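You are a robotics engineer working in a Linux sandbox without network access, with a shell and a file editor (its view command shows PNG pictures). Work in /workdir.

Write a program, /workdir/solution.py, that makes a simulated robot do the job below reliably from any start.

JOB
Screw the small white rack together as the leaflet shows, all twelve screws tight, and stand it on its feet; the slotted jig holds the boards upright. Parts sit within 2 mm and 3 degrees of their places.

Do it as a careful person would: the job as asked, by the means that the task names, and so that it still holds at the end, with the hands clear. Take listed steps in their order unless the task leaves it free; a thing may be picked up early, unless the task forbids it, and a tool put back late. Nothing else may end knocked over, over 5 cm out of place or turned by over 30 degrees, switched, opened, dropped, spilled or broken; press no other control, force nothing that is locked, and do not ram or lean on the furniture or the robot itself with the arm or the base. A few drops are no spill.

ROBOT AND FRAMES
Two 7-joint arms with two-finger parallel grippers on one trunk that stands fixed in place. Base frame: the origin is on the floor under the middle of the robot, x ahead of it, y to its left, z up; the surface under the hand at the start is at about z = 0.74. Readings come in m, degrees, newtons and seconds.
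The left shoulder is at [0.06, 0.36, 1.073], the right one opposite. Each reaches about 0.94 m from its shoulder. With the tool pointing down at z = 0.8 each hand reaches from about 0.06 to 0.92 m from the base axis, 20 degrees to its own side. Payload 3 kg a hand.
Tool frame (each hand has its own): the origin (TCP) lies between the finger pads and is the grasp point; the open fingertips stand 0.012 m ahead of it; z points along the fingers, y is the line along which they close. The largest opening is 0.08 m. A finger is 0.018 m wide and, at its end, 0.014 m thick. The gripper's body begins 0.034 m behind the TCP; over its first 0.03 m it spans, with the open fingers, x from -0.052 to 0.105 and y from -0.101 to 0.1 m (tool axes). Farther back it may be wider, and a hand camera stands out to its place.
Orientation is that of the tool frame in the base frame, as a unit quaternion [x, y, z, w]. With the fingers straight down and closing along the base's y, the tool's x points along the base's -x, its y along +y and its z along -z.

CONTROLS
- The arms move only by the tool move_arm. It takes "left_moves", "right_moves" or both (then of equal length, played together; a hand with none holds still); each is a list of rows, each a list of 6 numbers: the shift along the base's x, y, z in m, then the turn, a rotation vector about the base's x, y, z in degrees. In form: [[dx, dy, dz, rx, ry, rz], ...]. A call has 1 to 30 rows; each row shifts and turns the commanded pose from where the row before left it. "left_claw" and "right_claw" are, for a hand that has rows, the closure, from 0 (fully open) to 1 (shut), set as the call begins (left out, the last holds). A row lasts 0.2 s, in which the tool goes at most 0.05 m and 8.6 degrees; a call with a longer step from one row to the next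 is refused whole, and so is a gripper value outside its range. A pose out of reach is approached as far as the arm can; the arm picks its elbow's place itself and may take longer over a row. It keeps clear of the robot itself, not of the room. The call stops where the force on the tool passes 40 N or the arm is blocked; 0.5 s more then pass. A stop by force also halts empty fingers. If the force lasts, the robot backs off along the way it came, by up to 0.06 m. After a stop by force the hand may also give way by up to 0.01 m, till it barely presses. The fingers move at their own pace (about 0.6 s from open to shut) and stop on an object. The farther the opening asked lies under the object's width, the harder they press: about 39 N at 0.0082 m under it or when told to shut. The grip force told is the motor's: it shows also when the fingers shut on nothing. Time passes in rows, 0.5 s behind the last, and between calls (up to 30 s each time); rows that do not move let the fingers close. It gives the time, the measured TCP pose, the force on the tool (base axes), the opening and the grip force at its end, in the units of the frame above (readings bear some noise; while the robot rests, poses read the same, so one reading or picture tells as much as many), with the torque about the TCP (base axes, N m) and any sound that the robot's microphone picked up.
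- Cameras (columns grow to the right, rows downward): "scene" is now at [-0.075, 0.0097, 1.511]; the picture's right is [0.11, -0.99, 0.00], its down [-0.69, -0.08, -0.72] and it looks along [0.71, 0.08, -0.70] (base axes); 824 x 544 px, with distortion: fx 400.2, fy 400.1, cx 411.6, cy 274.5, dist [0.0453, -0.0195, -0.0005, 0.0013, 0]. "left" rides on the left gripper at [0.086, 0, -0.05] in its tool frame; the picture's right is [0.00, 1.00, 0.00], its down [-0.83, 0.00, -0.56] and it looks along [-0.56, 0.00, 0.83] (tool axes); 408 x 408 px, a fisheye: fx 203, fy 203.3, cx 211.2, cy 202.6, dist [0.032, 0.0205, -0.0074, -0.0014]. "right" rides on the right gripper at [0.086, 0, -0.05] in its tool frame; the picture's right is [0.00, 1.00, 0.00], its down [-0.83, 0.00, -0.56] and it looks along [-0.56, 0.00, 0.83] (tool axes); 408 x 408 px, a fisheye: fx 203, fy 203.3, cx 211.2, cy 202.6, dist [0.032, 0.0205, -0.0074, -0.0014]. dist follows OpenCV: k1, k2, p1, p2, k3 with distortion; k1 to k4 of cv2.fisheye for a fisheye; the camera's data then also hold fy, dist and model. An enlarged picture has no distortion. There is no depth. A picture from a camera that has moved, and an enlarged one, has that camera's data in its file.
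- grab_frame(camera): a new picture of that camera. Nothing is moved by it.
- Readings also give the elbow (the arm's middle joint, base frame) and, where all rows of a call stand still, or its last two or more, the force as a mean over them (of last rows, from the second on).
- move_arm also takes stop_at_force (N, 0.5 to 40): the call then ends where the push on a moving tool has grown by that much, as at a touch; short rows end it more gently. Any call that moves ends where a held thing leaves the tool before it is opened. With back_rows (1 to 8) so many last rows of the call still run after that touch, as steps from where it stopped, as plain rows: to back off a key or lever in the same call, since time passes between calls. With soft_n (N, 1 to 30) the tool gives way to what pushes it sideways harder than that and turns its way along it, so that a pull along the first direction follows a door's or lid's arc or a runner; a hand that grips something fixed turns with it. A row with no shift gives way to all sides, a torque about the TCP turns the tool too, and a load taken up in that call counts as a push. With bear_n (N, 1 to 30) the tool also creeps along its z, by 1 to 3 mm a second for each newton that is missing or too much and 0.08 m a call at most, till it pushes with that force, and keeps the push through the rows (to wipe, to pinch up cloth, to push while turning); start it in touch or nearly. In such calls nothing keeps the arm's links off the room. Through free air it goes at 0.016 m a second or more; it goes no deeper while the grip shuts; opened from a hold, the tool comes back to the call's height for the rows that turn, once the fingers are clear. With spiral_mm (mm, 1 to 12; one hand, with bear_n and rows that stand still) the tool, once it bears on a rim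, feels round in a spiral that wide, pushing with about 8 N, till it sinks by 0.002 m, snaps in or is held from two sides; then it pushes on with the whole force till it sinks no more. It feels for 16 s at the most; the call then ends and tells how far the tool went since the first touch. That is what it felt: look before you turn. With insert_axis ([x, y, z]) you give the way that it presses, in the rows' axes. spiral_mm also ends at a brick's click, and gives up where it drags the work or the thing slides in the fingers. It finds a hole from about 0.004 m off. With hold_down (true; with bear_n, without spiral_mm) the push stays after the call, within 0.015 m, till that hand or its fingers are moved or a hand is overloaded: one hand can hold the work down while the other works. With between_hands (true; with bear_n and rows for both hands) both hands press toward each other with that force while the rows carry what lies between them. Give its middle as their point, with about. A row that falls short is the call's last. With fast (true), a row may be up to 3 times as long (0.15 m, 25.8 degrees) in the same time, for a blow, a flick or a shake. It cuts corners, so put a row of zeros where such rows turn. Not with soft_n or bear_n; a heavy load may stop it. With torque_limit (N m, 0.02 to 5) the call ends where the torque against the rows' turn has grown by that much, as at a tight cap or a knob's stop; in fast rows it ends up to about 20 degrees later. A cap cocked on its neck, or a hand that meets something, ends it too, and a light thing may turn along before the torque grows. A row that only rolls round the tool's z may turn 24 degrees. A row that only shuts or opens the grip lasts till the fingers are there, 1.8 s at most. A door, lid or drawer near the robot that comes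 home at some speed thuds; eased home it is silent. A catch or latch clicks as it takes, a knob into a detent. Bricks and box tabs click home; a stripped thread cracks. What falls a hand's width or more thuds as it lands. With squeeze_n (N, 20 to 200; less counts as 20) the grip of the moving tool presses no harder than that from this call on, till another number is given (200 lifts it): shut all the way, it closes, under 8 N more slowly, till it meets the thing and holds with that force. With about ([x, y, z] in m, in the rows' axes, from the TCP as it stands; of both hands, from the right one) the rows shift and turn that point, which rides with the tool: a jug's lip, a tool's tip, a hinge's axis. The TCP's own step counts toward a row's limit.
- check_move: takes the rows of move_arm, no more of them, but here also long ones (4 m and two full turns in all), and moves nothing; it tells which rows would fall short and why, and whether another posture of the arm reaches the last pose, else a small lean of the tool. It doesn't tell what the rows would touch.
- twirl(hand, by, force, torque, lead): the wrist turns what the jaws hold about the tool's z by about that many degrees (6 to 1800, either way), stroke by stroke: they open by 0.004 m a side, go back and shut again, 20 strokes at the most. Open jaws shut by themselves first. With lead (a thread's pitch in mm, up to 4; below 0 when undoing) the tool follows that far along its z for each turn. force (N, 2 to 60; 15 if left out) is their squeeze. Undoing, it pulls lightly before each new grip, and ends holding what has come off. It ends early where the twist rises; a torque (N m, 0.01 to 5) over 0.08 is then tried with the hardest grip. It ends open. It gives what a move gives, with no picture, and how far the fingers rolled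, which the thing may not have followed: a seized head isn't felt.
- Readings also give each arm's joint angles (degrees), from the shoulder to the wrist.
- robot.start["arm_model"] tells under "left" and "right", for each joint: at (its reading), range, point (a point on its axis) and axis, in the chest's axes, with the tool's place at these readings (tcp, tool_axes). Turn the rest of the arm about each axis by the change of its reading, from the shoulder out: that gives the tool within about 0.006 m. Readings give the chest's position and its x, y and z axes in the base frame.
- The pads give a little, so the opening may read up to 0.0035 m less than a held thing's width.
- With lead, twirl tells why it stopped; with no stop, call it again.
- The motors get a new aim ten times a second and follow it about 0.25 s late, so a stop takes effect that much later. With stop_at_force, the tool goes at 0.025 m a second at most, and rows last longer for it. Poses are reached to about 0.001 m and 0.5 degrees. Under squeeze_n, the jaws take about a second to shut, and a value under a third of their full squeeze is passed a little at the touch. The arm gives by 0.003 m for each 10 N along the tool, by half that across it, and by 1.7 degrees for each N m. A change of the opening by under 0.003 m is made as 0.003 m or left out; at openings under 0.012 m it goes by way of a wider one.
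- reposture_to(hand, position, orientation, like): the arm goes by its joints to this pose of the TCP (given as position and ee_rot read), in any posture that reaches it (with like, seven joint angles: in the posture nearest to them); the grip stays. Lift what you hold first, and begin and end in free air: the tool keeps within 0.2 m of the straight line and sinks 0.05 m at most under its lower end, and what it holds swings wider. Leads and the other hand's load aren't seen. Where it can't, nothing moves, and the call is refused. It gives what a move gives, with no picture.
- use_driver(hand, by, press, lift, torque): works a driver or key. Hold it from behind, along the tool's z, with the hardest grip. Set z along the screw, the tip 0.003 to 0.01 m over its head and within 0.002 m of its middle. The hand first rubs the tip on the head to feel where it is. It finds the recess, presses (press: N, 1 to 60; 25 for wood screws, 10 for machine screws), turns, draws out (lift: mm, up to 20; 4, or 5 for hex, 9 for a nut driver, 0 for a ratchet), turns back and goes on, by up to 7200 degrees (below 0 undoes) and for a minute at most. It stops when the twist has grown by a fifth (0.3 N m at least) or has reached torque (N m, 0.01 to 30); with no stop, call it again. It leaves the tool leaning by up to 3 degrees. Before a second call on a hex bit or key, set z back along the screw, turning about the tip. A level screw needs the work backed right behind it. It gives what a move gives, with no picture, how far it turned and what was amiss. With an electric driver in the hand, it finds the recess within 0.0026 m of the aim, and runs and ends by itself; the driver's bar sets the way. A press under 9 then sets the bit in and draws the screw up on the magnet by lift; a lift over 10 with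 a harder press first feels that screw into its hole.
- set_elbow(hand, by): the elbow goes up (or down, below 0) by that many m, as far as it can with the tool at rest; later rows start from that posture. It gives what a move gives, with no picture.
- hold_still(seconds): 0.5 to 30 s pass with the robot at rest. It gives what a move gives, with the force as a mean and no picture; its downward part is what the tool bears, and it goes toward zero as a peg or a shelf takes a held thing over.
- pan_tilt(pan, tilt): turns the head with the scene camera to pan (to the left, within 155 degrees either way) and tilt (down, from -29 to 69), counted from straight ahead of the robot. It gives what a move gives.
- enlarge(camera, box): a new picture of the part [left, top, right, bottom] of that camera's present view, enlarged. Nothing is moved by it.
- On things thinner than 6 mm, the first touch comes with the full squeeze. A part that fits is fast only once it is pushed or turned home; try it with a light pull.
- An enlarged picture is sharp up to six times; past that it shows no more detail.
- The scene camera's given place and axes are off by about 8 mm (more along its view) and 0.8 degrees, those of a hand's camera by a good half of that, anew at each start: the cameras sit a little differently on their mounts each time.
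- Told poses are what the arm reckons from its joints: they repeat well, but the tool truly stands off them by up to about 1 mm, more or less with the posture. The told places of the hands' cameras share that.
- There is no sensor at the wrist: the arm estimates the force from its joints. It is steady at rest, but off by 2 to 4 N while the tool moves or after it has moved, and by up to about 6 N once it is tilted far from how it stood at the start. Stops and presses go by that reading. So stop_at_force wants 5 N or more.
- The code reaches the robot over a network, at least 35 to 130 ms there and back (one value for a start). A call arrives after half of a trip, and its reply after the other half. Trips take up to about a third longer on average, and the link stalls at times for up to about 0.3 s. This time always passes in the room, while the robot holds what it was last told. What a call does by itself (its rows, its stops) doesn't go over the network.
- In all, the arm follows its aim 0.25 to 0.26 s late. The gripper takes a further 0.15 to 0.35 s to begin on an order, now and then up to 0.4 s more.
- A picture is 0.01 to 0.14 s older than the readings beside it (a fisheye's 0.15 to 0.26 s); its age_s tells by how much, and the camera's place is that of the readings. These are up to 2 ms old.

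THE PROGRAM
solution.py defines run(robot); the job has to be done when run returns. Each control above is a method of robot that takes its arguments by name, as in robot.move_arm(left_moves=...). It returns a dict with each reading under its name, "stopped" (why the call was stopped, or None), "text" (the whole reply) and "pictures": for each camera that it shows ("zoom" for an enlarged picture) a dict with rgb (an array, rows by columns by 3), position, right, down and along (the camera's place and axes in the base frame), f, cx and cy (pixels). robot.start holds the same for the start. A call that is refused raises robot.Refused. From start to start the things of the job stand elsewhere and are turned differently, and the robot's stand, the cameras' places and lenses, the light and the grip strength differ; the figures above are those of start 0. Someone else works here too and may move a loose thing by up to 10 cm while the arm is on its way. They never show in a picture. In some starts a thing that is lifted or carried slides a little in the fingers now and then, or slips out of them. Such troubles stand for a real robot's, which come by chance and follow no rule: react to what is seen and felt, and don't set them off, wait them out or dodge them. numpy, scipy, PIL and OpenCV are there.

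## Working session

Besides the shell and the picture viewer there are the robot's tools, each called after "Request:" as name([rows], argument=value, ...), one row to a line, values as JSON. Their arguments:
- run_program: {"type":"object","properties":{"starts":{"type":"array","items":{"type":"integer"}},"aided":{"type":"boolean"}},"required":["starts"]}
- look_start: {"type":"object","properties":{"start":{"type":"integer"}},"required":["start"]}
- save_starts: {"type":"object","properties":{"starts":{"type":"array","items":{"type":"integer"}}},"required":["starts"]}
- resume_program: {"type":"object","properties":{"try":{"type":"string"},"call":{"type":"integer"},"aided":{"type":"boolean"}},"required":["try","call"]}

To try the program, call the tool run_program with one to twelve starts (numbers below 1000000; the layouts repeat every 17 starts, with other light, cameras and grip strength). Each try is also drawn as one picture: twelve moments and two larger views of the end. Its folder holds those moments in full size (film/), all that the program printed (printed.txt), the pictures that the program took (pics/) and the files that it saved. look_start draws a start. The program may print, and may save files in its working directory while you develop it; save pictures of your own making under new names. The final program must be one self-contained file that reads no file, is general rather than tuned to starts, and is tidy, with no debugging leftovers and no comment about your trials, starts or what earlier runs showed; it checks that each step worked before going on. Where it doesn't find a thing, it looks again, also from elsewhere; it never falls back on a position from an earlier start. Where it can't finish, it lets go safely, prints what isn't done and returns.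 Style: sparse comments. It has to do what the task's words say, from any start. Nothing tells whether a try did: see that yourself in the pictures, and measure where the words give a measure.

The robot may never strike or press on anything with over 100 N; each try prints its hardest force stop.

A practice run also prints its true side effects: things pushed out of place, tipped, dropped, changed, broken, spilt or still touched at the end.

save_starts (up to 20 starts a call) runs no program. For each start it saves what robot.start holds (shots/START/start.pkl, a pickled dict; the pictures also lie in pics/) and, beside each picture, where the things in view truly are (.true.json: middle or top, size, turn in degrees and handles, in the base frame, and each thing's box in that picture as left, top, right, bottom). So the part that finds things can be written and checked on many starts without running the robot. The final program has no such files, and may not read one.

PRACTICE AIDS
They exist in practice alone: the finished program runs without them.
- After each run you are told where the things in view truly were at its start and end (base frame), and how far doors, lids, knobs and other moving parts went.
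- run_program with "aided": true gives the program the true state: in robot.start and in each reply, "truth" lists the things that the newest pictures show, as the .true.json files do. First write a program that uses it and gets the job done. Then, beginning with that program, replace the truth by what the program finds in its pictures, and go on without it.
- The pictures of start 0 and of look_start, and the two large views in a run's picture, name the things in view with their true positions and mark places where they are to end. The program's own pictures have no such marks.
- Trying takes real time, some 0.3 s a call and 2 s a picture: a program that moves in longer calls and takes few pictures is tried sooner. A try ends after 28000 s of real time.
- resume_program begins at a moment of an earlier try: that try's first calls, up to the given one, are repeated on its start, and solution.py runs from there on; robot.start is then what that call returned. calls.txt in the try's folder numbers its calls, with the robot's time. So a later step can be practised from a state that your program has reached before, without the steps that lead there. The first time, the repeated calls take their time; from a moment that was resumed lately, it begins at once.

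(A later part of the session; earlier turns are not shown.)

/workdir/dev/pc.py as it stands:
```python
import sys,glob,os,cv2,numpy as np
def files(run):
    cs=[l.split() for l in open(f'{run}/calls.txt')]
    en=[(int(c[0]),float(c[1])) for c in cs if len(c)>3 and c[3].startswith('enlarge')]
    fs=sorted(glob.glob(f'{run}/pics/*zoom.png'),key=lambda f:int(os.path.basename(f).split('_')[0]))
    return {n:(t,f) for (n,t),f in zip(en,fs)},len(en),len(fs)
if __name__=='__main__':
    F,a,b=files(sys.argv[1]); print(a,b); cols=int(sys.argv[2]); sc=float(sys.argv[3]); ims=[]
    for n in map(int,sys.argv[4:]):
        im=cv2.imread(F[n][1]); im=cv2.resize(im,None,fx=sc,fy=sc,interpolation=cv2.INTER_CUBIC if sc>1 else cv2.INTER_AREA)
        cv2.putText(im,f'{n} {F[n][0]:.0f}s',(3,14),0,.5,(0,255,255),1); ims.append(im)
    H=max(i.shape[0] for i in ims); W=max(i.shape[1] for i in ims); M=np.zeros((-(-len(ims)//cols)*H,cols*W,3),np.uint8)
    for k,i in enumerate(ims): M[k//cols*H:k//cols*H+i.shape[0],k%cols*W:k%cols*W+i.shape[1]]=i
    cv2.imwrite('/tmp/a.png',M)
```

Request:
run_program(starts=[127,128,129,130,131,132,133,134,135,136,137,138])

```text
start 127: the program ran to its end; ended at 1894 s after 1400 calls; force stops 0; side effects: none; picture: runs/062_start127/film.png
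truly, at the start (base frame, m): small ladder frame middle [0.637, -0.01, 0.747], turned 86.0 degrees; small shelf board middle [0.735, 0.438, 0.795], turned -1.0 degrees; small shelf board middle [0.734, 0.388, 0.795], turned -1.0 degrees; small shelf board middle [0.733, 0.338, 0.795], turned -1.0 degrees; small ladder frame middle [0.731, 0.231, 0.765], turned -1.0 degrees; black screw middle [0.586, -0.408, 0.743], turned 67.0 degrees; slotted jig middle [0.804, 0.009, 0.76], turned -86.0 degrees; electric cross screwdriver middle [0.822, -0.256, 0.901], turned -90.0 degrees; screw holder middle [0.73, -0.3, 0.775], turned -90.0 degrees; cross screwdriver middle [0.824, -0.345, 0.843], turned -90.0 degrees
truly, at the end (base frame, m): small ladder frame middle [0.62, -0.104, 0.895], turned 91.0 degrees; small shelf board middle [0.621, -0.012, 0.975], turned 90.0 degrees; small shelf board middle [0.621, -0.012, 0.875], turned 90.0 degrees; small shelf board middle [0.621, -0.012, 0.775], turned 90.0 degrees; small ladder frame middle [0.622, 0.08, 0.895], turned 50.0 degrees
truly, parts that move: way bar (green end pushed in: it drives in; red: o slides from -5 (shut) to 5 (open) mm: 5 at the start, 5 to 5 on the way, 5 at the end; electric cross screwdriver shaft turns from 0 (shut) to 360 (open) degrees: -0.1 at the start, -38721.2 to -0.1 on the way, -38721.2 at the end
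1506 s: the screw is not where it was; trying again
1650 s: the screw does not go home; trying again
The rack is screwed together and stands on its feet.

start 128: the program ran to its end; ended at 2173 s after 1476 calls; force stops 0; side effects: none; picture: runs/062_start128/film.png
truly, at the start (base frame, m): small ladder frame middle [0.664, 0.064, 0.747], turned 93.0 degrees; small shelf board middle [0.79, 0.51, 0.795], turned 0.0 degrees; small shelf board middle [0.79, 0.46, 0.795], turned 0.0 degrees; small shelf board middle [0.79, 0.41, 0.795], turned 0.0 degrees; small ladder frame middle [0.79, 0.303, 0.765], turned 0.0 degrees; electric cross screwdriver middle [0.872, -0.206, 0.901], turned -90.0 degrees; screw holder middle [0.78, -0.25, 0.775], turned -90.0 degrees; cross screwdriver middle [0.874, -0.295, 0.843], turned -90.0 degrees; way bar (green end pushed in: it drives in; red: o middle [0.867, -0.206, 0.85], slid to 0.005 (shut -0.005, open 0.005); shelf board insert middle [0.79, 0.385, 0.755], turned -90.0 degrees
truly, at the end (base frame, m): small ladder frame middle [0.673, -0.038, 0.895], turned 89.0 degrees; small shelf board middle [0.673, 0.054, 0.975], turned 90.0 degrees; small shelf board middle [0.673, 0.053, 0.875], turned 90.0 degrees; small shelf board middle [0.673, 0.053, 0.775], turned 90.0 degrees; small ladder frame middle [0.673, 0.145, 0.895], turned 98.0 degrees; desk fan speed dial middle [0.35, -0.745, 0.997], turned to 0.0 degrees (shut 0.0, open 120.0); desk fan middle [0.35, -0.815, 1.149], turned -180.0 degrees
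truly, parts that move: way bar (green end pushed in: it drives in; red: o slides from -5 (shut) to 5 (open) mm: 5 at the start, 5 to 5 on the way, 5 at the end; desk fan speed dial turns from 0 (shut) to 120 (open) degrees: 0 at the start, 0 to 0 on the way, 0 at the end; electric cross screwdriver shaft turns from 0 (shut) to 360 (open) degrees: -0.1 at the start, -35096.2 to -0.1 on the way, -35096.2 at the end
890 s: the screw has rolled; trying again
1353 s: the screw slipped from the right hand; trying again
1492 s: the screw slipped from the right hand; trying again
1553 s: the screw slipped from the right hand; trying again
The rack is screwed together and stands on its feet.

start 129: the program ran to its end; ended at 1787 s after 1298 calls; force stops 0; side effects: none; picture: runs/062_start129/film.png
truly, at the start (base frame, m): small ladder frame middle [0.645, 0.0, 0.747], turned -90.0 degrees; small shelf board middle [0.712, 0.47, 0.795], turned 0.0 degrees; small shelf board middle [0.712, 0.42, 0.795], turned 0.0 degrees; small shelf board middle [0.712, 0.37, 0.795], turned 0.0 degrees; small ladder frame middle [0.713, 0.263, 0.765], turned 0.0 degrees; black screw middle [0.765, -0.413, 0.743], turned -64.0 degrees; black screw middle [0.589, -0.195, 0.743], turned -160.0 degrees; black screw middle [0.664, -0.181, 0.743], turned -3.0 degrees; black screw middle [0.623, -0.187, 0.743], turned -175.0 degrees; black screw middle [0.775, -0.229, 0.751], turned -80.0 degrees; black screw middle [0.771, -0.271, 0.751], turned -152.0 degrees; black screw middle [0.76, -0.301, 0.751], turned 169.0 degrees; black screw middle [0.766, -0.361, 0.751], turned 174.0 degrees; black screw middle [0.704, -0.368, 0.763], turned -90.0 degrees; shelf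 board insert middle [0.712, 0.345, 0.755], turned -90.0 degrees; slotted jig middle [0.803, -0.024, 0.76], turned -95.0 degrees
truly, at the end (base frame, m): small ladder frame middle [0.622, -0.09, 0.895], turned 174.0 degrees; small shelf board middle [0.622, 0.002, 0.975], turned 90.0 degrees; small shelf board middle [0.622, 0.002, 0.875], turned 90.0 degrees; small shelf board middle [0.622, 0.002, 0.775], turned 90.0 degrees; small ladder frame middle [0.622, 0.094, 0.895], turned 3.0 degrees; black screw middle [0.594, 0.086, 0.775], turned 180.0 degrees; black screw middle [0.65, -0.082, 0.775], turned 180.0 degrees; black screw middle [0.65, 0.086, 0.974], turned 0.0 degrees; black screw middle [0.594, -0.082, 0.875], turned 180.0 degrees; black screw middle [0.65, -0.082, 0.975], turned 180.0 degrees; black screw middle [0.594, -0.082, 0.975], turned -180.0 degrees; black screw middle [0.594, 0.086, 0.975], turned 0.0 degrees; black screw middle [0.65, 0.086, 0.775], turned -180.0 degrees; black screw middle [0.594, -0.082, 0.775], turned 180.0 degrees; desk fan middle [0.3, -0.865, 1.149], turned -180.0 degrees
truly, parts that move: electric cross screwdriver shaft turns from 0 (shut) to 360 (open) degrees: -0.1 at the start, -18466.5 to -0.1 on the way, -18466.5 at the end; way bar (green end pushed in: it drives in; red: o slides from -5 (shut) to 5 (open) mm: 5 at the start, 5 to 5 on the way, 5 at the end
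687 s: the screw has rolled; trying again
777 s: the screw has rolled; trying again
1195 s: the second frame slipped from the left hand; trying again
1237 s: the screw has rolled; trying again
1672 s: the bit does not find the recess; trying again
The rack is screwed together and stands on its feet.

start 130: the program ran to its end; ended at 1904 s after 1355 calls; force stops 0; side effects: none; picture: runs/062_start130/film.png
truly, at the start (base frame, m): small ladder frame middle [0.695, 0.0, 0.747], turned -90.0 degrees; small shelf board middle [0.793, 0.453, 0.795], turned -2.0 degrees; small shelf board middle [0.791, 0.403, 0.795], turned -2.0 degrees; small shelf board middle [0.79, 0.353, 0.795], turned -2.0 degrees; small ladder frame middle [0.752, 0.241, 0.764], turned 10.0 degrees; black screw middle [0.637, -0.194, 0.743], turned -97.0 degrees; black screw middle [0.712, -0.185, 0.743], turned -102.0 degrees; shelf board insert middle [0.789, 0.328, 0.755], turned -92.0 degrees; slotted jig middle [0.855, -0.002, 0.76], turned -94.0 degrees; electric cross screwdriver middle [0.872, -0.256, 0.901], turned -90.0 degrees; cross screwdriver middle [0.874, -0.345, 0.843], turned -90.0 degrees; screw holder middle [0.78, -0.3, 0.775], turned -90.0 degrees; way bar (green end pushed in: it drives in; red: o middle [0.867, -0.256, 0.85], slid to 0.005 (shut -0.005, open 0.005)
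truly, at the end (base frame, m): small ladder frame middle [0.671, -0.096, 0.895], turned 89.0 degrees; small shelf board middle [0.671, -0.004, 0.975], turned 90.0 degrees; small shelf board middle [0.671, -0.004, 0.875], turned 90.0 degrees; small shelf board middle [0.671, -0.004, 0.775], turned 90.0 degrees; small ladder frame middle [0.671, 0.088, 0.895], turned 104.0 degrees; black screw middle [0.643, -0.088, 0.875], turned -1.0 degrees; black screw middle [0.699, -0.088, 0.975], turned 0.0 degrees; desk fan middle [0.35, -0.865, 1.149], turned -180.0 degrees
truly, parts that move: way bar (green end pushed in: it drives in; red: o slides from -5 (shut) to 5 (open) mm: 5 at the start, 5 to 5 on the way, 5 at the end; electric cross screwdriver shaft turns from 0 (shut) to 360 (open) degrees: -0.1 at the start, -33148.2 to -0.1 on the way, -33148.2 at the end
846 s: the screw has rolled; trying again
1196 s: the rack does not come down on the table; trying again
The rack is screwed together and stands on its feet.

start 131: the program ran to its end; ended at 1760 s after 1310 calls; force stops 1, the hardest at 40 N; side effects: none; picture: runs/062_start131/film.png
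truly, at the start (base frame, m): small ladder frame middle [0.645, 0.0, 0.747], turned -90.0 degrees; small shelf board middle [0.734, 0.46, 0.795], turned -5.0 degrees; small shelf board middle [0.73, 0.41, 0.795], turned -5.0 degrees; small shelf board middle [0.726, 0.36, 0.795], turned -5.0 degrees; small ladder frame middle [0.756, 0.26, 0.765], turned 173.0 degrees; black screw middle [0.614, -0.233, 0.763], turned -89.0 degrees; black screw middle [0.641, -0.189, 0.743], turned -16.0 degrees; electric cross screwdriver middle [0.822, -0.256, 0.901], turned -90.0 degrees; cross screwdriver middle [0.824, -0.345, 0.843], turned -90.0 degrees; way bar (green end pushed in: it drives in; red: o middle [0.817, -0.256, 0.85], slid to 0.005 (shut -0.005, open 0.005); screw holder middle [0.73, -0.3, 0.775], turned -90.0 degrees; shelf board insert middle [0.723, 0.335, 0.755], turned -95.0 degrees; electric cross screwdriver shaft middle [0.823, -0.255, 0.797], turned to -0.1 degrees (shut 0.0, open 360.0); slotted jig middle [0.795, -0.003, 0.76], turned -93.0 degrees
truly, at the end (base frame, m): small ladder frame middle [0.622, -0.098, 0.895], turned 91.0 degrees; small shelf board middle [0.622, -0.006, 0.975], turned 90.0 degrees; small shelf board middle [0.622, -0.006, 0.875], turned 90.0 degrees; small shelf board middle [0.622, -0.006, 0.775], turned 90.0 degrees; small ladder frame middle [0.622, 0.086, 0.895], turned 54.0 degrees; black screw middle [0.594, -0.09, 0.775], turned 180.0 degrees; black screw middle [0.594, 0.078, 0.975], turned 180.0 degrees
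truly, parts that move: way bar (green end pushed in: it drives in; red: o slides from -5 (shut) to 5 (open) mm: 5 at the start, 5 to 5 on the way, 5 at the end; electric cross screwdriver shaft turns from 0 (shut) to 360 (open) degrees: -0.1 at the start, -32892.4 to -0.1 on the way, -32892.4 at the end
261 s: the screw has rolled; trying again
1371 s: the screw has rolled; trying again
1386 s: the fingers missed the screw; trying again
1642 s: the hole is not where it was; trying again
The rack is screwed together and stands on its feet.

start 132: the program ran to its end; ended at 715 s after 533 calls; force stops 0; side effects: none; picture: runs/062_start132/film.png
truly, at the start (base frame, m): small ladder frame middle [0.695, 0.0, 0.747], turned -90.0 degrees; small shelf board middle [0.793, 0.463, 0.795], turned -1.0 degrees; small shelf board middle [0.792, 0.413, 0.795], turned -1.0 degrees; small shelf board middle [0.79, 0.363, 0.795], turned -1.0 degrees; small ladder frame middle [0.788, 0.256, 0.765], turned -1.0 degrees; electric cross screwdriver middle [0.872, -0.256, 0.901], turned -90.0 degrees; cross screwdriver middle [0.874, -0.345, 0.843], turned -90.0 degrees; way bar (green end pushed in: it drives in; red: o middle [0.867, -0.256, 0.85], slid to 0.005 (shut -0.005, open 0.005); screw holder middle [0.78, -0.3, 0.775], turned -90.0 degrees; shelf board insert middle [0.79, 0.338, 0.755], turned -91.0 degrees; slotted jig middle [0.847, 0.024, 0.76], turned -88.0 degrees
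truly, at the end (base frame, m): small ladder frame middle [0.79, 0.256, 0.779], turned -2.0 degrees; small shelf board middle [0.661, 0.103, 0.833], turned 96.0 degrees; small shelf board middle [0.669, 0.004, 0.833], turned 96.0 degrees; small shelf board middle [0.678, -0.096, 0.833], turned 97.0 degrees; small ladder frame middle [0.788, 0.256, 0.765], turned -1.0 degrees; desk fan middle [0.35, -0.865, 1.149], turned -180.0 degrees
truly, parts that move: way bar (green end pushed in: it drives in; red: o slides from -5 (shut) to 5 (open) mm: 5 at the start, 5 to 5 on the way, 5 at the end; electric cross screwdriver shaft turns from 0 (shut) to 360 (open) degrees: -0.1 at the start, -0.1 to -0.1 on the way, -0.1 at the end
661 s: the left arm fell short by 12 mm, 1 degrees; trying again
666 s: the left arm fell short by 12 mm, 1 degrees; trying again
700 s: the left arm fell short by 13 mm, 1 degrees; trying again
Stopped: the left arm fell short by 12 mm, 1 degrees. Not done: lay the first frame on them; screw it down; turn the rack over and put the jig back; lay the second frame on the boards; screw that down; stand the rack on its feet; put the screw holder back; see that the rack stands

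start 133: the program ran to its end; ended at 1906 s after 1394 calls; force stops 0; side effects: none; picture: runs/062_start133/film.png
truly, at the start (base frame, m): small ladder frame middle [0.645, 0.05, 0.747], turned -90.0 degrees; small shelf board middle [0.758, 0.499, 0.795], turned 1.0 degrees; small shelf board middle [0.759, 0.449, 0.795], turned 1.0 degrees; small shelf board middle [0.759, 0.399, 0.795], turned 1.0 degrees; small ladder frame middle [0.726, 0.299, 0.765], turned 177.0 degrees; cross screwdriver middle [0.824, -0.295, 0.843], turned -90.0 degrees; electric cross screwdriver middle [0.822, -0.206, 0.901], turned -90.0 degrees; way bar (green end pushed in: it drives in; red: o middle [0.817, -0.206, 0.85], slid to 0.005 (shut -0.005, open 0.005); screw holder middle [0.73, -0.25, 0.775], turned -90.0 degrees; electric cross screwdriver shaft middle [0.823, -0.205, 0.797], turned to -0.1 degrees (shut 0.0, open 360.0); shelf board insert middle [0.76, 0.374, 0.755], turned -89.0 degrees; slotted jig middle [0.789, 0.045, 0.76], turned -88.0 degrees
truly, at the end (base frame, m): small ladder frame middle [0.621, -0.045, 0.895], turned 89.0 degrees; small shelf board middle [0.621, 0.047, 0.975], turned 90.0 degrees; small shelf board middle [0.621, 0.047, 0.875], turned 90.0 degrees; small shelf board middle [0.621, 0.047, 0.775], turned 90.0 degrees; small ladder frame middle [0.621, 0.139, 0.895], turned 123.0 degrees; desk fan middle [0.3, -0.815, 1.149], turned -180.0 degrees
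truly, parts that move: way bar (green end pushed in: it drives in; red: o slides from -5 (shut) to 5 (open) mm: 5 at the start, 5 to 5 on the way, 5 at the end; electric cross screwdriver shaft turns from 0 (shut) to 360 (open) degrees: -0.1 at the start, -44569.2 to -0.1 on the way, -44569.2 at the end
665 s: the screw has rolled; trying again
838 s: the screw does not go home; trying again
1626 s: the screw does not go home; trying again
The rack is screwed together and stands on its feet.

start 134: the program ran to its end; ended at 2088 s after 1517 calls; force stops 3, the hardest at 40 N; side effects: none; picture: runs/062_start134/film.png
truly, at the start (base frame, m): small ladder frame middle [0.645, 0.0, 0.747], turned -90.0 degrees; small shelf board middle [0.718, 0.454, 0.795], turned 2.0 degrees; small shelf board middle [0.72, 0.404, 0.795], turned 2.0 degrees; small shelf board middle [0.722, 0.354, 0.795], turned 2.0 degrees; small ladder frame middle [0.727, 0.247, 0.765], turned 2.0 degrees; black screw middle [0.586, -0.185, 0.743], turned 117.0 degrees; black screw middle [0.625, -0.179, 0.743], turned -170.0 degrees; electric cross screwdriver middle [0.822, -0.256, 0.901], turned -90.0 degrees; way bar (green end pushed in: it drives in; red: o middle [0.817, -0.256, 0.85], slid to 0.005 (shut -0.005, open 0.005); shelf board insert middle [0.723, 0.329, 0.755], turned -88.0 degrees; cross screwdriver middle [0.824, -0.345, 0.843], turned -90.0 degrees; screw holder middle [0.73, -0.3, 0.775], turned -90.0 degrees; slotted jig middle [0.8, -0.028, 0.76], turned -88.0 degrees; electric cross screwdriver shaft middle [0.823, -0.255, 0.797], turned to -0.1 degrees (shut 0.0, open 360.0)
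truly, at the end (base frame, m): small ladder frame middle [0.621, -0.098, 0.895], turned 89.0 degrees; small shelf board middle [0.622, -0.006, 0.975], turned 90.0 degrees; small shelf board middle [0.622, -0.006, 0.875], turned 90.0 degrees; small shelf board middle [0.622, -0.006, 0.775], turned 90.0 degrees; small ladder frame middle [0.622, 0.086, 0.895], turned 138.0 degrees; black screw middle [0.649, -0.09, 0.975], turned 179.0 degrees; black screw middle [0.593, -0.09, 0.775], turned 180.0 degrees; desk fan middle [0.3, -0.865, 1.149], turned -180.0 degrees
truly, parts that move: way bar (green end pushed in: it drives in; red: o slides from -5 (shut) to 5 (open) mm: 5 at the start, 5 to 5 on the way, 5 at the end; electric cross screwdriver shaft turns from 0 (shut) to 360 (open) degrees: -0.1 at the start, -35383.9 to -0.1 on the way, -35383.9 at the end
799 s: the screw has rolled; trying again
1582 s: the fingers missed the screw; trying again
1933 s: the hole is not where it was; trying again
The rack is screwed together and stands on its feet.

start 135: the program ran to its end; ended at 1969 s after 1427 calls; force stops 1, the hardest at 40 N; side effects: none; picture: runs/062_start135/film.png
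truly, at the start (base frame, m): small ladder frame middle [0.597, -0.078, 0.747], turned -92.0 degrees; small shelf board middle [0.736, 0.413, 0.795], turned -2.0 degrees; small shelf board middle [0.734, 0.363, 0.795], turned -2.0 degrees; small shelf board middle [0.733, 0.313, 0.795], turned -2.0 degrees; small ladder frame middle [0.75, 0.189, 0.765], turned 171.0 degrees; black screw middle [0.591, -0.468, 0.743], turned 136.0 degrees; black screw middle [0.614, -0.327, 0.763], turned -90.0 degrees; black screw middle [0.775, -0.454, 0.743], turned -35.0 degrees; black screw middle [0.75, -0.252, 0.746], turned 160.0 degrees; black screw middle [0.768, -0.315, 0.751], turned 105.0 degrees; black screw middle [0.753, -0.357, 0.751], turned -16.0 degrees; black screw middle [0.74, -0.412, 0.751], turned 73.0 degrees; electric cross screwdriver middle [0.822, -0.306, 0.901], turned -90.0 degrees; cross screwdriver middle [0.824, -0.395, 0.843], turned -90.0 degrees; shelf board insert middle [0.732, 0.288, 0.755], turned -92.0 degrees; way bar (green end pushed in: it drives in; red: o middle [0.817, -0.306, 0.85], slid to 0.005 (shut -0.005, open 0.005)
truly, at the end (base frame, m): small ladder frame middle [0.621, -0.136, 0.895], turned 91.0 degrees; small shelf board middle [0.622, -0.044, 0.975], turned 90.0 degrees; small shelf board middle [0.622, -0.044, 0.875], turned 90.0 degrees; small shelf board middle [0.621, -0.045, 0.775], turned 90.0 degrees; small ladder frame middle [0.622, 0.048, 0.895], turned 30.0 degrees; black screw middle [0.594, 0.04, 0.975], turned 180.0 degrees; black screw middle [0.65, 0.039, 0.975], turned 180.0 degrees; black screw middle [0.594, 0.039, 0.775], turned 0.0 degrees; black screw middle [0.649, -0.128, 0.975], turned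 180.0 degrees; black screw middle [0.649, -0.129, 0.775], turned 0.0 degrees; black screw middle [0.649, -0.129, 0.875], turned 180.0 degrees; black screw middle [0.594, 0.04, 0.875], turned 180.0 degrees; cross screwdriver middle [0.821, -0.399, 0.843], turned -89.0 degrees; screw holder middle [0.727, -0.352, 0.775], turned -90.0 degrees
truly, parts that move: way bar (green end pushed in: it drives in; red: o slides from -5 (shut) to 5 (open) mm: 5 at the start, 5 to 5 on the way, 5 at the end; electric cross screwdriver shaft turns from 0 (shut) to 360 (open) degrees: -0.1 at the start, -33110.2 to -0.1 on the way, -33110.2 at the end
164 s: the screw is not where it was; trying again
294 s: the screw has rolled; trying again
750 s: the screw is not where it was; trying again
1400 s: the screw has rolled; trying again
The rack is screwed together and stands on its feet.

start 136: the program ran to its end; ended at 2024 s after 1466 calls; force stops 1, the hardest at 40 N; side effects: none; picture: runs/062_start136/film.png
truly, at the start (base frame, m): small ladder frame middle [0.645, 0.1, 0.747], turned -90.0 degrees; small shelf board middle [0.732, 0.559, 0.795], turned 3.0 degrees; small shelf board middle [0.735, 0.509, 0.795], turned 3.0 degrees; small shelf board middle [0.738, 0.459, 0.795], turned 3.0 degrees; small ladder frame middle [0.725, 0.346, 0.765], turned 174.0 degrees; black screw middle [0.666, -0.31, 0.743], turned -44.0 degrees; electric cross screwdriver middle [0.822, -0.156, 0.901], turned -90.0 degrees; cross screwdriver middle [0.824, -0.245, 0.843], turned -90.0 degrees; way bar (green end pushed in: it drives in; red: o middle [0.817, -0.156, 0.85], slid to 0.005 (shut -0.005, open 0.005); screw holder middle [0.73, -0.2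, 0.775], turned -90.0 degrees; slotted jig middle [0.81, 0.103, 0.76], turned -85.0 degrees
truly, at the end (base frame, m): small ladder frame middle [0.623, 0.005, 0.895], turned 91.0 degrees; small shelf board middle [0.623, 0.097, 0.975], turned 90.0 degrees; small shelf board middle [0.623, 0.097, 0.875], turned 90.0 degrees; small shelf board middle [0.623, 0.097, 0.775], turned 90.0 degrees; small ladder frame middle [0.623, 0.189, 0.895], turned 69.0 degrees; black screw middle [0.595, 0.013, 0.975], turned 180.0 degrees; desk fan middle [0.3, -0.765, 1.149], turned -180.0 degrees
truly, parts that move: way bar (green end pushed in: it drives in; red: o slides from -5 (shut) to 5 (open) mm: 5 at the start, 5 to 5 on the way, 5 at the end; electric cross screwdriver shaft turns from 0 (shut) to 360 (open) degrees: -0.1 at the start, -32720.8 to -0.1 on the way, -32720.8 at the end
745 s: the screw has rolled; trying again
1379 s: the fingers missed the screw; trying again
The rack is screwed together and stands on its feet.

start 137: the program ran to its end; ended at 2193 s after 1564 calls; force stops 0; side effects: none; picture: runs/062_start137/film.png
truly, at the start (base frame, m): small ladder frame middle [0.645, 0.0, 0.747], turned -90.0 degrees; small shelf board middle [0.75, 0.464, 0.795], turned -4.0 degrees; small shelf board middle [0.746, 0.415, 0.795], turned -4.0 degrees; small shelf board middle [0.743, 0.365, 0.795], turned -4.0 degrees; small ladder frame middle [0.735, 0.258, 0.765], turned -4.0 degrees; cross screwdriver middle [0.824, -0.345, 0.843], turned -90.0 degrees; electric cross screwdriver middle [0.822, -0.256, 0.901], turned -90.0 degrees; way bar (green end pushed in: it drives in; red: o middle [0.817, -0.256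, 0.85], slid to 0.005 (shut -0.005, open 0.005); screw holder middle [0.73, -0.3, 0.775], turned -90.0 degrees; slotted jig middle [0.787, 0.015, 0.76], turned -91.0 degrees; shelf board insert middle [0.741, 0.34, 0.755], turned -94.0 degrees
truly, at the end (base frame, m): small ladder frame middle [0.621, -0.089, 0.895], turned 89.0 degrees; small shelf board middle [0.622, 0.003, 0.975], turned 90.0 degrees; small shelf board middle [0.622, 0.003, 0.875], turned 90.0 degrees; small shelf board middle [0.621, 0.003, 0.775], turned 90.0 degrees; small ladder frame middle [0.622, 0.095, 0.895], turned 112.0 degrees
truly, parts that move: way bar (green end pushed in: it drives in; red: o slides from -5 (shut) to 5 (open) mm: 5 at the start, 5 to 5 on the way, 5 at the end; electric cross screwdriver shaft turns from 0 (shut) to 360 (open) degrees: -0.1 at the start, -41250.1 to -0.1 on the way, -41250.1 at the end
41 s: nothing was felt where the frame was seen; trying again
278 s: the screw has rolled; trying again
654 s: the board slipped from the left hand; trying again
704 s: the board slipped from the left hand; trying again
808 s: the left arm fell short by 12 mm, 1 degrees; trying again
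1037 s: the screw has rolled; trying again
1547 s: the screw slipped from the right hand; trying again
1666 s: the screw slipped from the right hand; trying again
1934 s: the screw does not go home; trying again
The rack is screwed together and stands on its feet.

start 138: the program ran to its end; ended at 2220 s after 1648 calls; force stops 1, the hardest at 40 N; side effects: none; picture: runs/062_start138/film.png
truly, at the start (base frame, m): small ladder frame middle [0.695, 0.1, 0.747], turned -90.0 degrees; small shelf board middle [0.804, 0.564, 0.795], turned -6.0 degrees; small shelf board middle [0.799, 0.514, 0.795], turned -6.0 degrees; small shelf board middle [0.793, 0.464, 0.795], turned -6.0 degrees; small ladder frame middle [0.782, 0.358, 0.765], turned -6.0 degrees; electric cross screwdriver middle [0.872, -0.156, 0.901], turned -90.0 degrees; cross screwdriver middle [0.874, -0.245, 0.843], turned -90.0 degrees; screw holder middle [0.78, -0.2, 0.775], turned -90.0 degrees; way bar (green end pushed in: it drives in; red: o middle [0.867, -0.156, 0.85], slid to 0.005 (shut -0.005, open 0.005); shelf board insert middle [0.79, 0.44, 0.755], turned -96.0 degrees
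truly, at the end (base frame, m): small ladder frame middle [0.67, 0.005, 0.895], turned 178.0 degrees; small shelf board middle [0.67, 0.097, 0.975], turned 90.0 degrees; small shelf board middle [0.67, 0.097, 0.875], turned 90.0 degrees; small shelf board middle [0.67, 0.097, 0.775], turned 90.0 degrees; small ladder frame middle [0.67, 0.189, 0.895], turned 1.0 degrees; desk fan speed dial middle [0.35, -0.695, 0.997], turned to 0.0 degrees (shut 0.0, open 120.0); desk fan middle [0.35, -0.765, 1.149], turned -180.0 degrees; top white chest drawer middle [0.15, -0.695, 0.81], slid to 0.0 (shut 0.0, open 0.343)
truly, parts that move: way bar (green end pushed in: it drives in; red: o slides from -5 (shut) to 5 (open) mm: 5 at the start, 5 to 5 on the way, 5 at the end; desk fan speed dial turns from 0 (shut) to 120 (open) degrees: 0 at the start, 0 to 0 on the way, 0 at the end; top white chest drawer slides from 0 (shut) to 343 (open) mm: 0 at the start, 0 to 0 on the way, 0 at the end; electric cross screwdriver shaft turns from 0 (shut) to 360 (open) degrees: -0.1 at the start, -32524.7 to -0.1 on the way, -32524.7 at the end
295 s: the fingers missed the screw; trying again
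587 s: the fingers missed the screw; trying again
866 s: the screw is not where it was; trying again
1038 s: the screw has rolled; trying again
1076 s: the screw has rolled; trying again
1524 s: the screw has rolled; trying again
1561 s: the screw has rolled; trying again
1967 s: the bit does not find the recess; trying again
2022 s: the bit does not find the recess; trying again
2072 s: the bit does not find the recess; trying again
The rack is screwed together and stands on its feet.
```

```bash
cd /workdir; cmp solution.py /tmp/solution_062.py && echo same; cp -r src /tmp/src_062; ls runs/062_start129; awk '$2>630' runs/062_start132/calls.txt | awk '{printf "%s:%.1f:%s ", $1,$2,substr($4,1,1)}'; echo; echo; awk '$2>785 && $2<850' runs/062_start137/calls.txt | awk '{printf "%s:%.1f:%s ", $1,$2,substr($4,1,1)}'; echo; echo; awk '$2>880 && $2<1150' runs/062_start129/calls.txt | awk '{d=$2-l; l=$2; if ($4~/^enl/) printf "e%s ",$1; else printf "%.1f ", d}'; echo; echo; awk '$2>1470' runs/062_start129/calls.txt | awk '{d=$2-l; l=$2; if ($4~/^enl/) printf "e%s ",$1; else printf "%.1f ", d}'
```

```text
same
calls.txt
film
film.png
pics
printed.txt
solution.py
459:630.6:m 460:631.8:m 461:635.5:r 462:637.2:m 463:637.2:e 464:637.3:e 465:637.4:e 466:640.0:m 467:640.0:e 468:640.1:e 469:640.2:e 470:643.6:m 471:643.7:e 472:643.8:e 473:643.8:e 474:644.9:m 475:646.0:m 476:647.2:m 477:648.3:m 478:649.4:s 479:654.7:m 480:655.8:m 481:655.9:e 482:656.0:e 483:656.0:e 484:657.7:m 485:657.7:e 486:658.9:m 487:658.9:e 488:660.1:m 489:660.2:e 490:661.3:m 491:666.2:m 492:667.1:s 493:667.8:m 494:668.8:m 495:670.3:m 496:671.5:m 497:672.4:m 498:673.3:s 499:676.9:m 500:677.0:e 501:677.0:e 502:677.1:e 503:679.7:m 504:679.8:e 505:679.8:e 506:680.0:e 507:683.5:m 508:683.6:e 509:683.6:e 510:683.7:e 511:684.8:m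 512:685.9:m 513:687.1:m 514:688.2:m 515:689.4:s 516:694.7:m 517:694.8:e 518:694.8:e 519:694.9:e 520:696.5:m 521:696.6:e 522:697.8:m 523:697.8:e 524:699.0:m 525:699.0:e 526:700.2:m 527:701.4:s 528:706.4:m 529:708.1:m 530:709.1:m 531:710.5:m 532:711.6:s 533:714.6:m 

538:787.5:m 539:787.6:e 540:787.7:e 541:787.8:e 542:791.3:m 543:791.4:e 544:791.5:e 545:791.6:e 546:792.7:m 547:794.0:m 548:795.2:m 549:796.4:m 550:797.3:s 551:802.2:m 552:802.3:e 553:802.4:e 554:802.5:e 555:804.2:m 556:804.3:e 557:805.5:m 558:805.6:e 559:806.8:m 560:806.9:e 561:808.1:m 562:812.6:m 563:813.4:m 564:814.5:m 565:816.0:m 566:817.2:m 567:818.0:m 568:819.0:s 569:822.6:m 570:822.8:e 571:822.9:e 572:823.0:e 573:825.6:m 574:825.7:e 575:825.8:e 576:825.9:e 577:829.5:m 578:829.5:e 579:829.7:e 580:829.8:e 581:830.9:m 582:832.0:m 583:833.3:m 584:834.5:m 585:835.4:s 586:840.3:m 587:840.4:e 588:840.5:e 589:840.6:e 590:842.2:m 591:842.4:e 592:843.7:m 593:843.8:e 594:845.0:m 595:845.1:e 596:846.3:m 597:847.5:m 598:848.9:m 

880.6 3.0 e649 e650 1.4 2.9 e653 1.2 1.7 3.6 0.9 2.9 e659 2.0 2.6 e662 1.1 1.4 e665 1.4 e667 1.5 e669 1.2 e671 1.2 2.4 5.0 2.2 2.1 1.4 0.8 1.4 1.2 e681 1.4 e683 1.5 e685 2.2 2.7 e688 1.2 1.4 e691 1.4 e693 1.4 e695 2.4 4.9 2.2 2.2 1.4 0.8 1.4 1.1 e704 1.4 e706 1.9 e708 2.2 2.6 e711 1.2 1.4 e714 1.4 e716 1.4 e718 1.2 e720 2.4 5.0 2.1 2.2 2.2 1.3 0.8 1.4 1.2 e730 1.4 e732 1.4 e734 2.2 2.6 e737 1.2 1.4 e740 1.4 e742 1.5 e744 2.4 4.9 2.3 2.1 2.2 1.4 0.8 1.4 1.1 e754 1.4 e756 1.8 e758 2.0 2.8 e761 1.1 1.4 e764 1.4 e766 1.4 e768 1.2 e770 1.2 2.3 5.0 2.2 2.2 1.4 1.7 2.1 1.2 e780 1.4 e782 1.5 e784 2.1 2.7 e787 1.2 1.4 e790 1.4 e792 1.4 e794 2.4 5.0 2.2 1.4 0.9 1.4 1.2 e802 1.4 e804 3.0 e806 2.1 e808 1.2 e810 1.1 1.7 20.8 1.8 1.7 1.9 e817 e818 2.4 3.6 e821 e822 e823 0.9 3.5 1.8 e827 1.5 2.6 1.4 5.2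 

1471.4 e1058 1.5 1.4 1.2 0.9 1.5 1.2 4.6 1.2 4.3 1.4 e1069 e1070 e1071 1.2 e1073 1.2 1.7 1.2 1.2 1.4 2.8 0.8 3.0 e1082 e1083 1.5 2.9 e1086 1.2 2.0 3.6 0.9 4.2 e1092 2.0 2.7 e1095 1.2 1.4 e1098 1.4 e1100 1.5 e1102 1.2 e1104 1.1 2.4 5.0 2.2 1.4 0.8 1.6 1.2 e1113 1.4 e1115 1.6 e1117 2.2 2.6 e1120 1.2 1.4 e1123 1.4 e1125 1.4 e1127 2.4 5.0 2.1 2.2 1.4 0.8 1.5 1.2 e1136 1.4 e1138 1.8 e1140 2.2 2.5 e1143 1.2 1.4 e1146 1.4 e1148 1.5 e1150 2.4 5.0 2.2 1.4 0.7 1.6 1.2 e1158 1.4 e1160 1.5 e1162 2.1 2.7 e1165 1.2 1.4 e1168 1.5 e1170 1.4 e1172 1.2 e1174 2.3 5.0 2.2 2.2 1.4 0.7 1.6 1.2 e1183 1.5 e1185 1.9 e1187 2.2 2.6 e1190 1.2 1.4 e1193 1.4 e1195 1.4 e1197 1.2 e1199 2.4 0.9 1.2 e1203 1.2 e1205 2.6 0.9 1.2 e1209 1.2 e1211 2.4 1.4 0.7 1.2 e1216 2.2 2.5 e1219 1.2 1.4 e1222 1.4 e1224 1.5 e1226 1.2 e1228 2.4 5.0 2.1 2.2 1.4 0.9 1.6 1.2 e1237 1.4 e1239 1.5 e1241 2.1 2.5 e1244 1.2 1.4 e1247 1.4 e1249 1.4 e1251 2.4 4.9 2.2 2.2 1.4 0.7 1.4 1.2 e1260 1.4 e1262 2.0 e1264 1.9 e1266 1.4 e1268 4.3 1.2 1.4 1.8 e1273 e1274 2.3 3.4 e1277 e1278 e1279 3.7 1.8 e1282 1.0 2.6 1.2 1.2 2.5 4.5 1.6 2.2 2.2 2.0 2.0 3.4 0.9 e1296 e1297 e1298 
```

```bash
cd /workdir; cmp solution.py /tmp/solution_062.py && echo same; wc solution.py; python3 dev/pc.py runs/062_start129 4 0.7 681 704 730 754 780 802 1113 1136 1158 1183 1237 1260; ls runs/062_start129; cat runs/062_start129/printed.txt | tail -30
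```

```text
same
  2660  16196 135156 solution.py
418 418
calls.txt
film
film.png
pics
printed.txt
solution.py
687 s: the screw has rolled; trying again
777 s: the screw has rolled; trying again
1195 s: the second frame slipped from the left hand; trying again
1237 s: the screw has rolled; trying again
1672 s: the bit does not find the recess; trying again
The rack is screwed together and stands on its feet.
```

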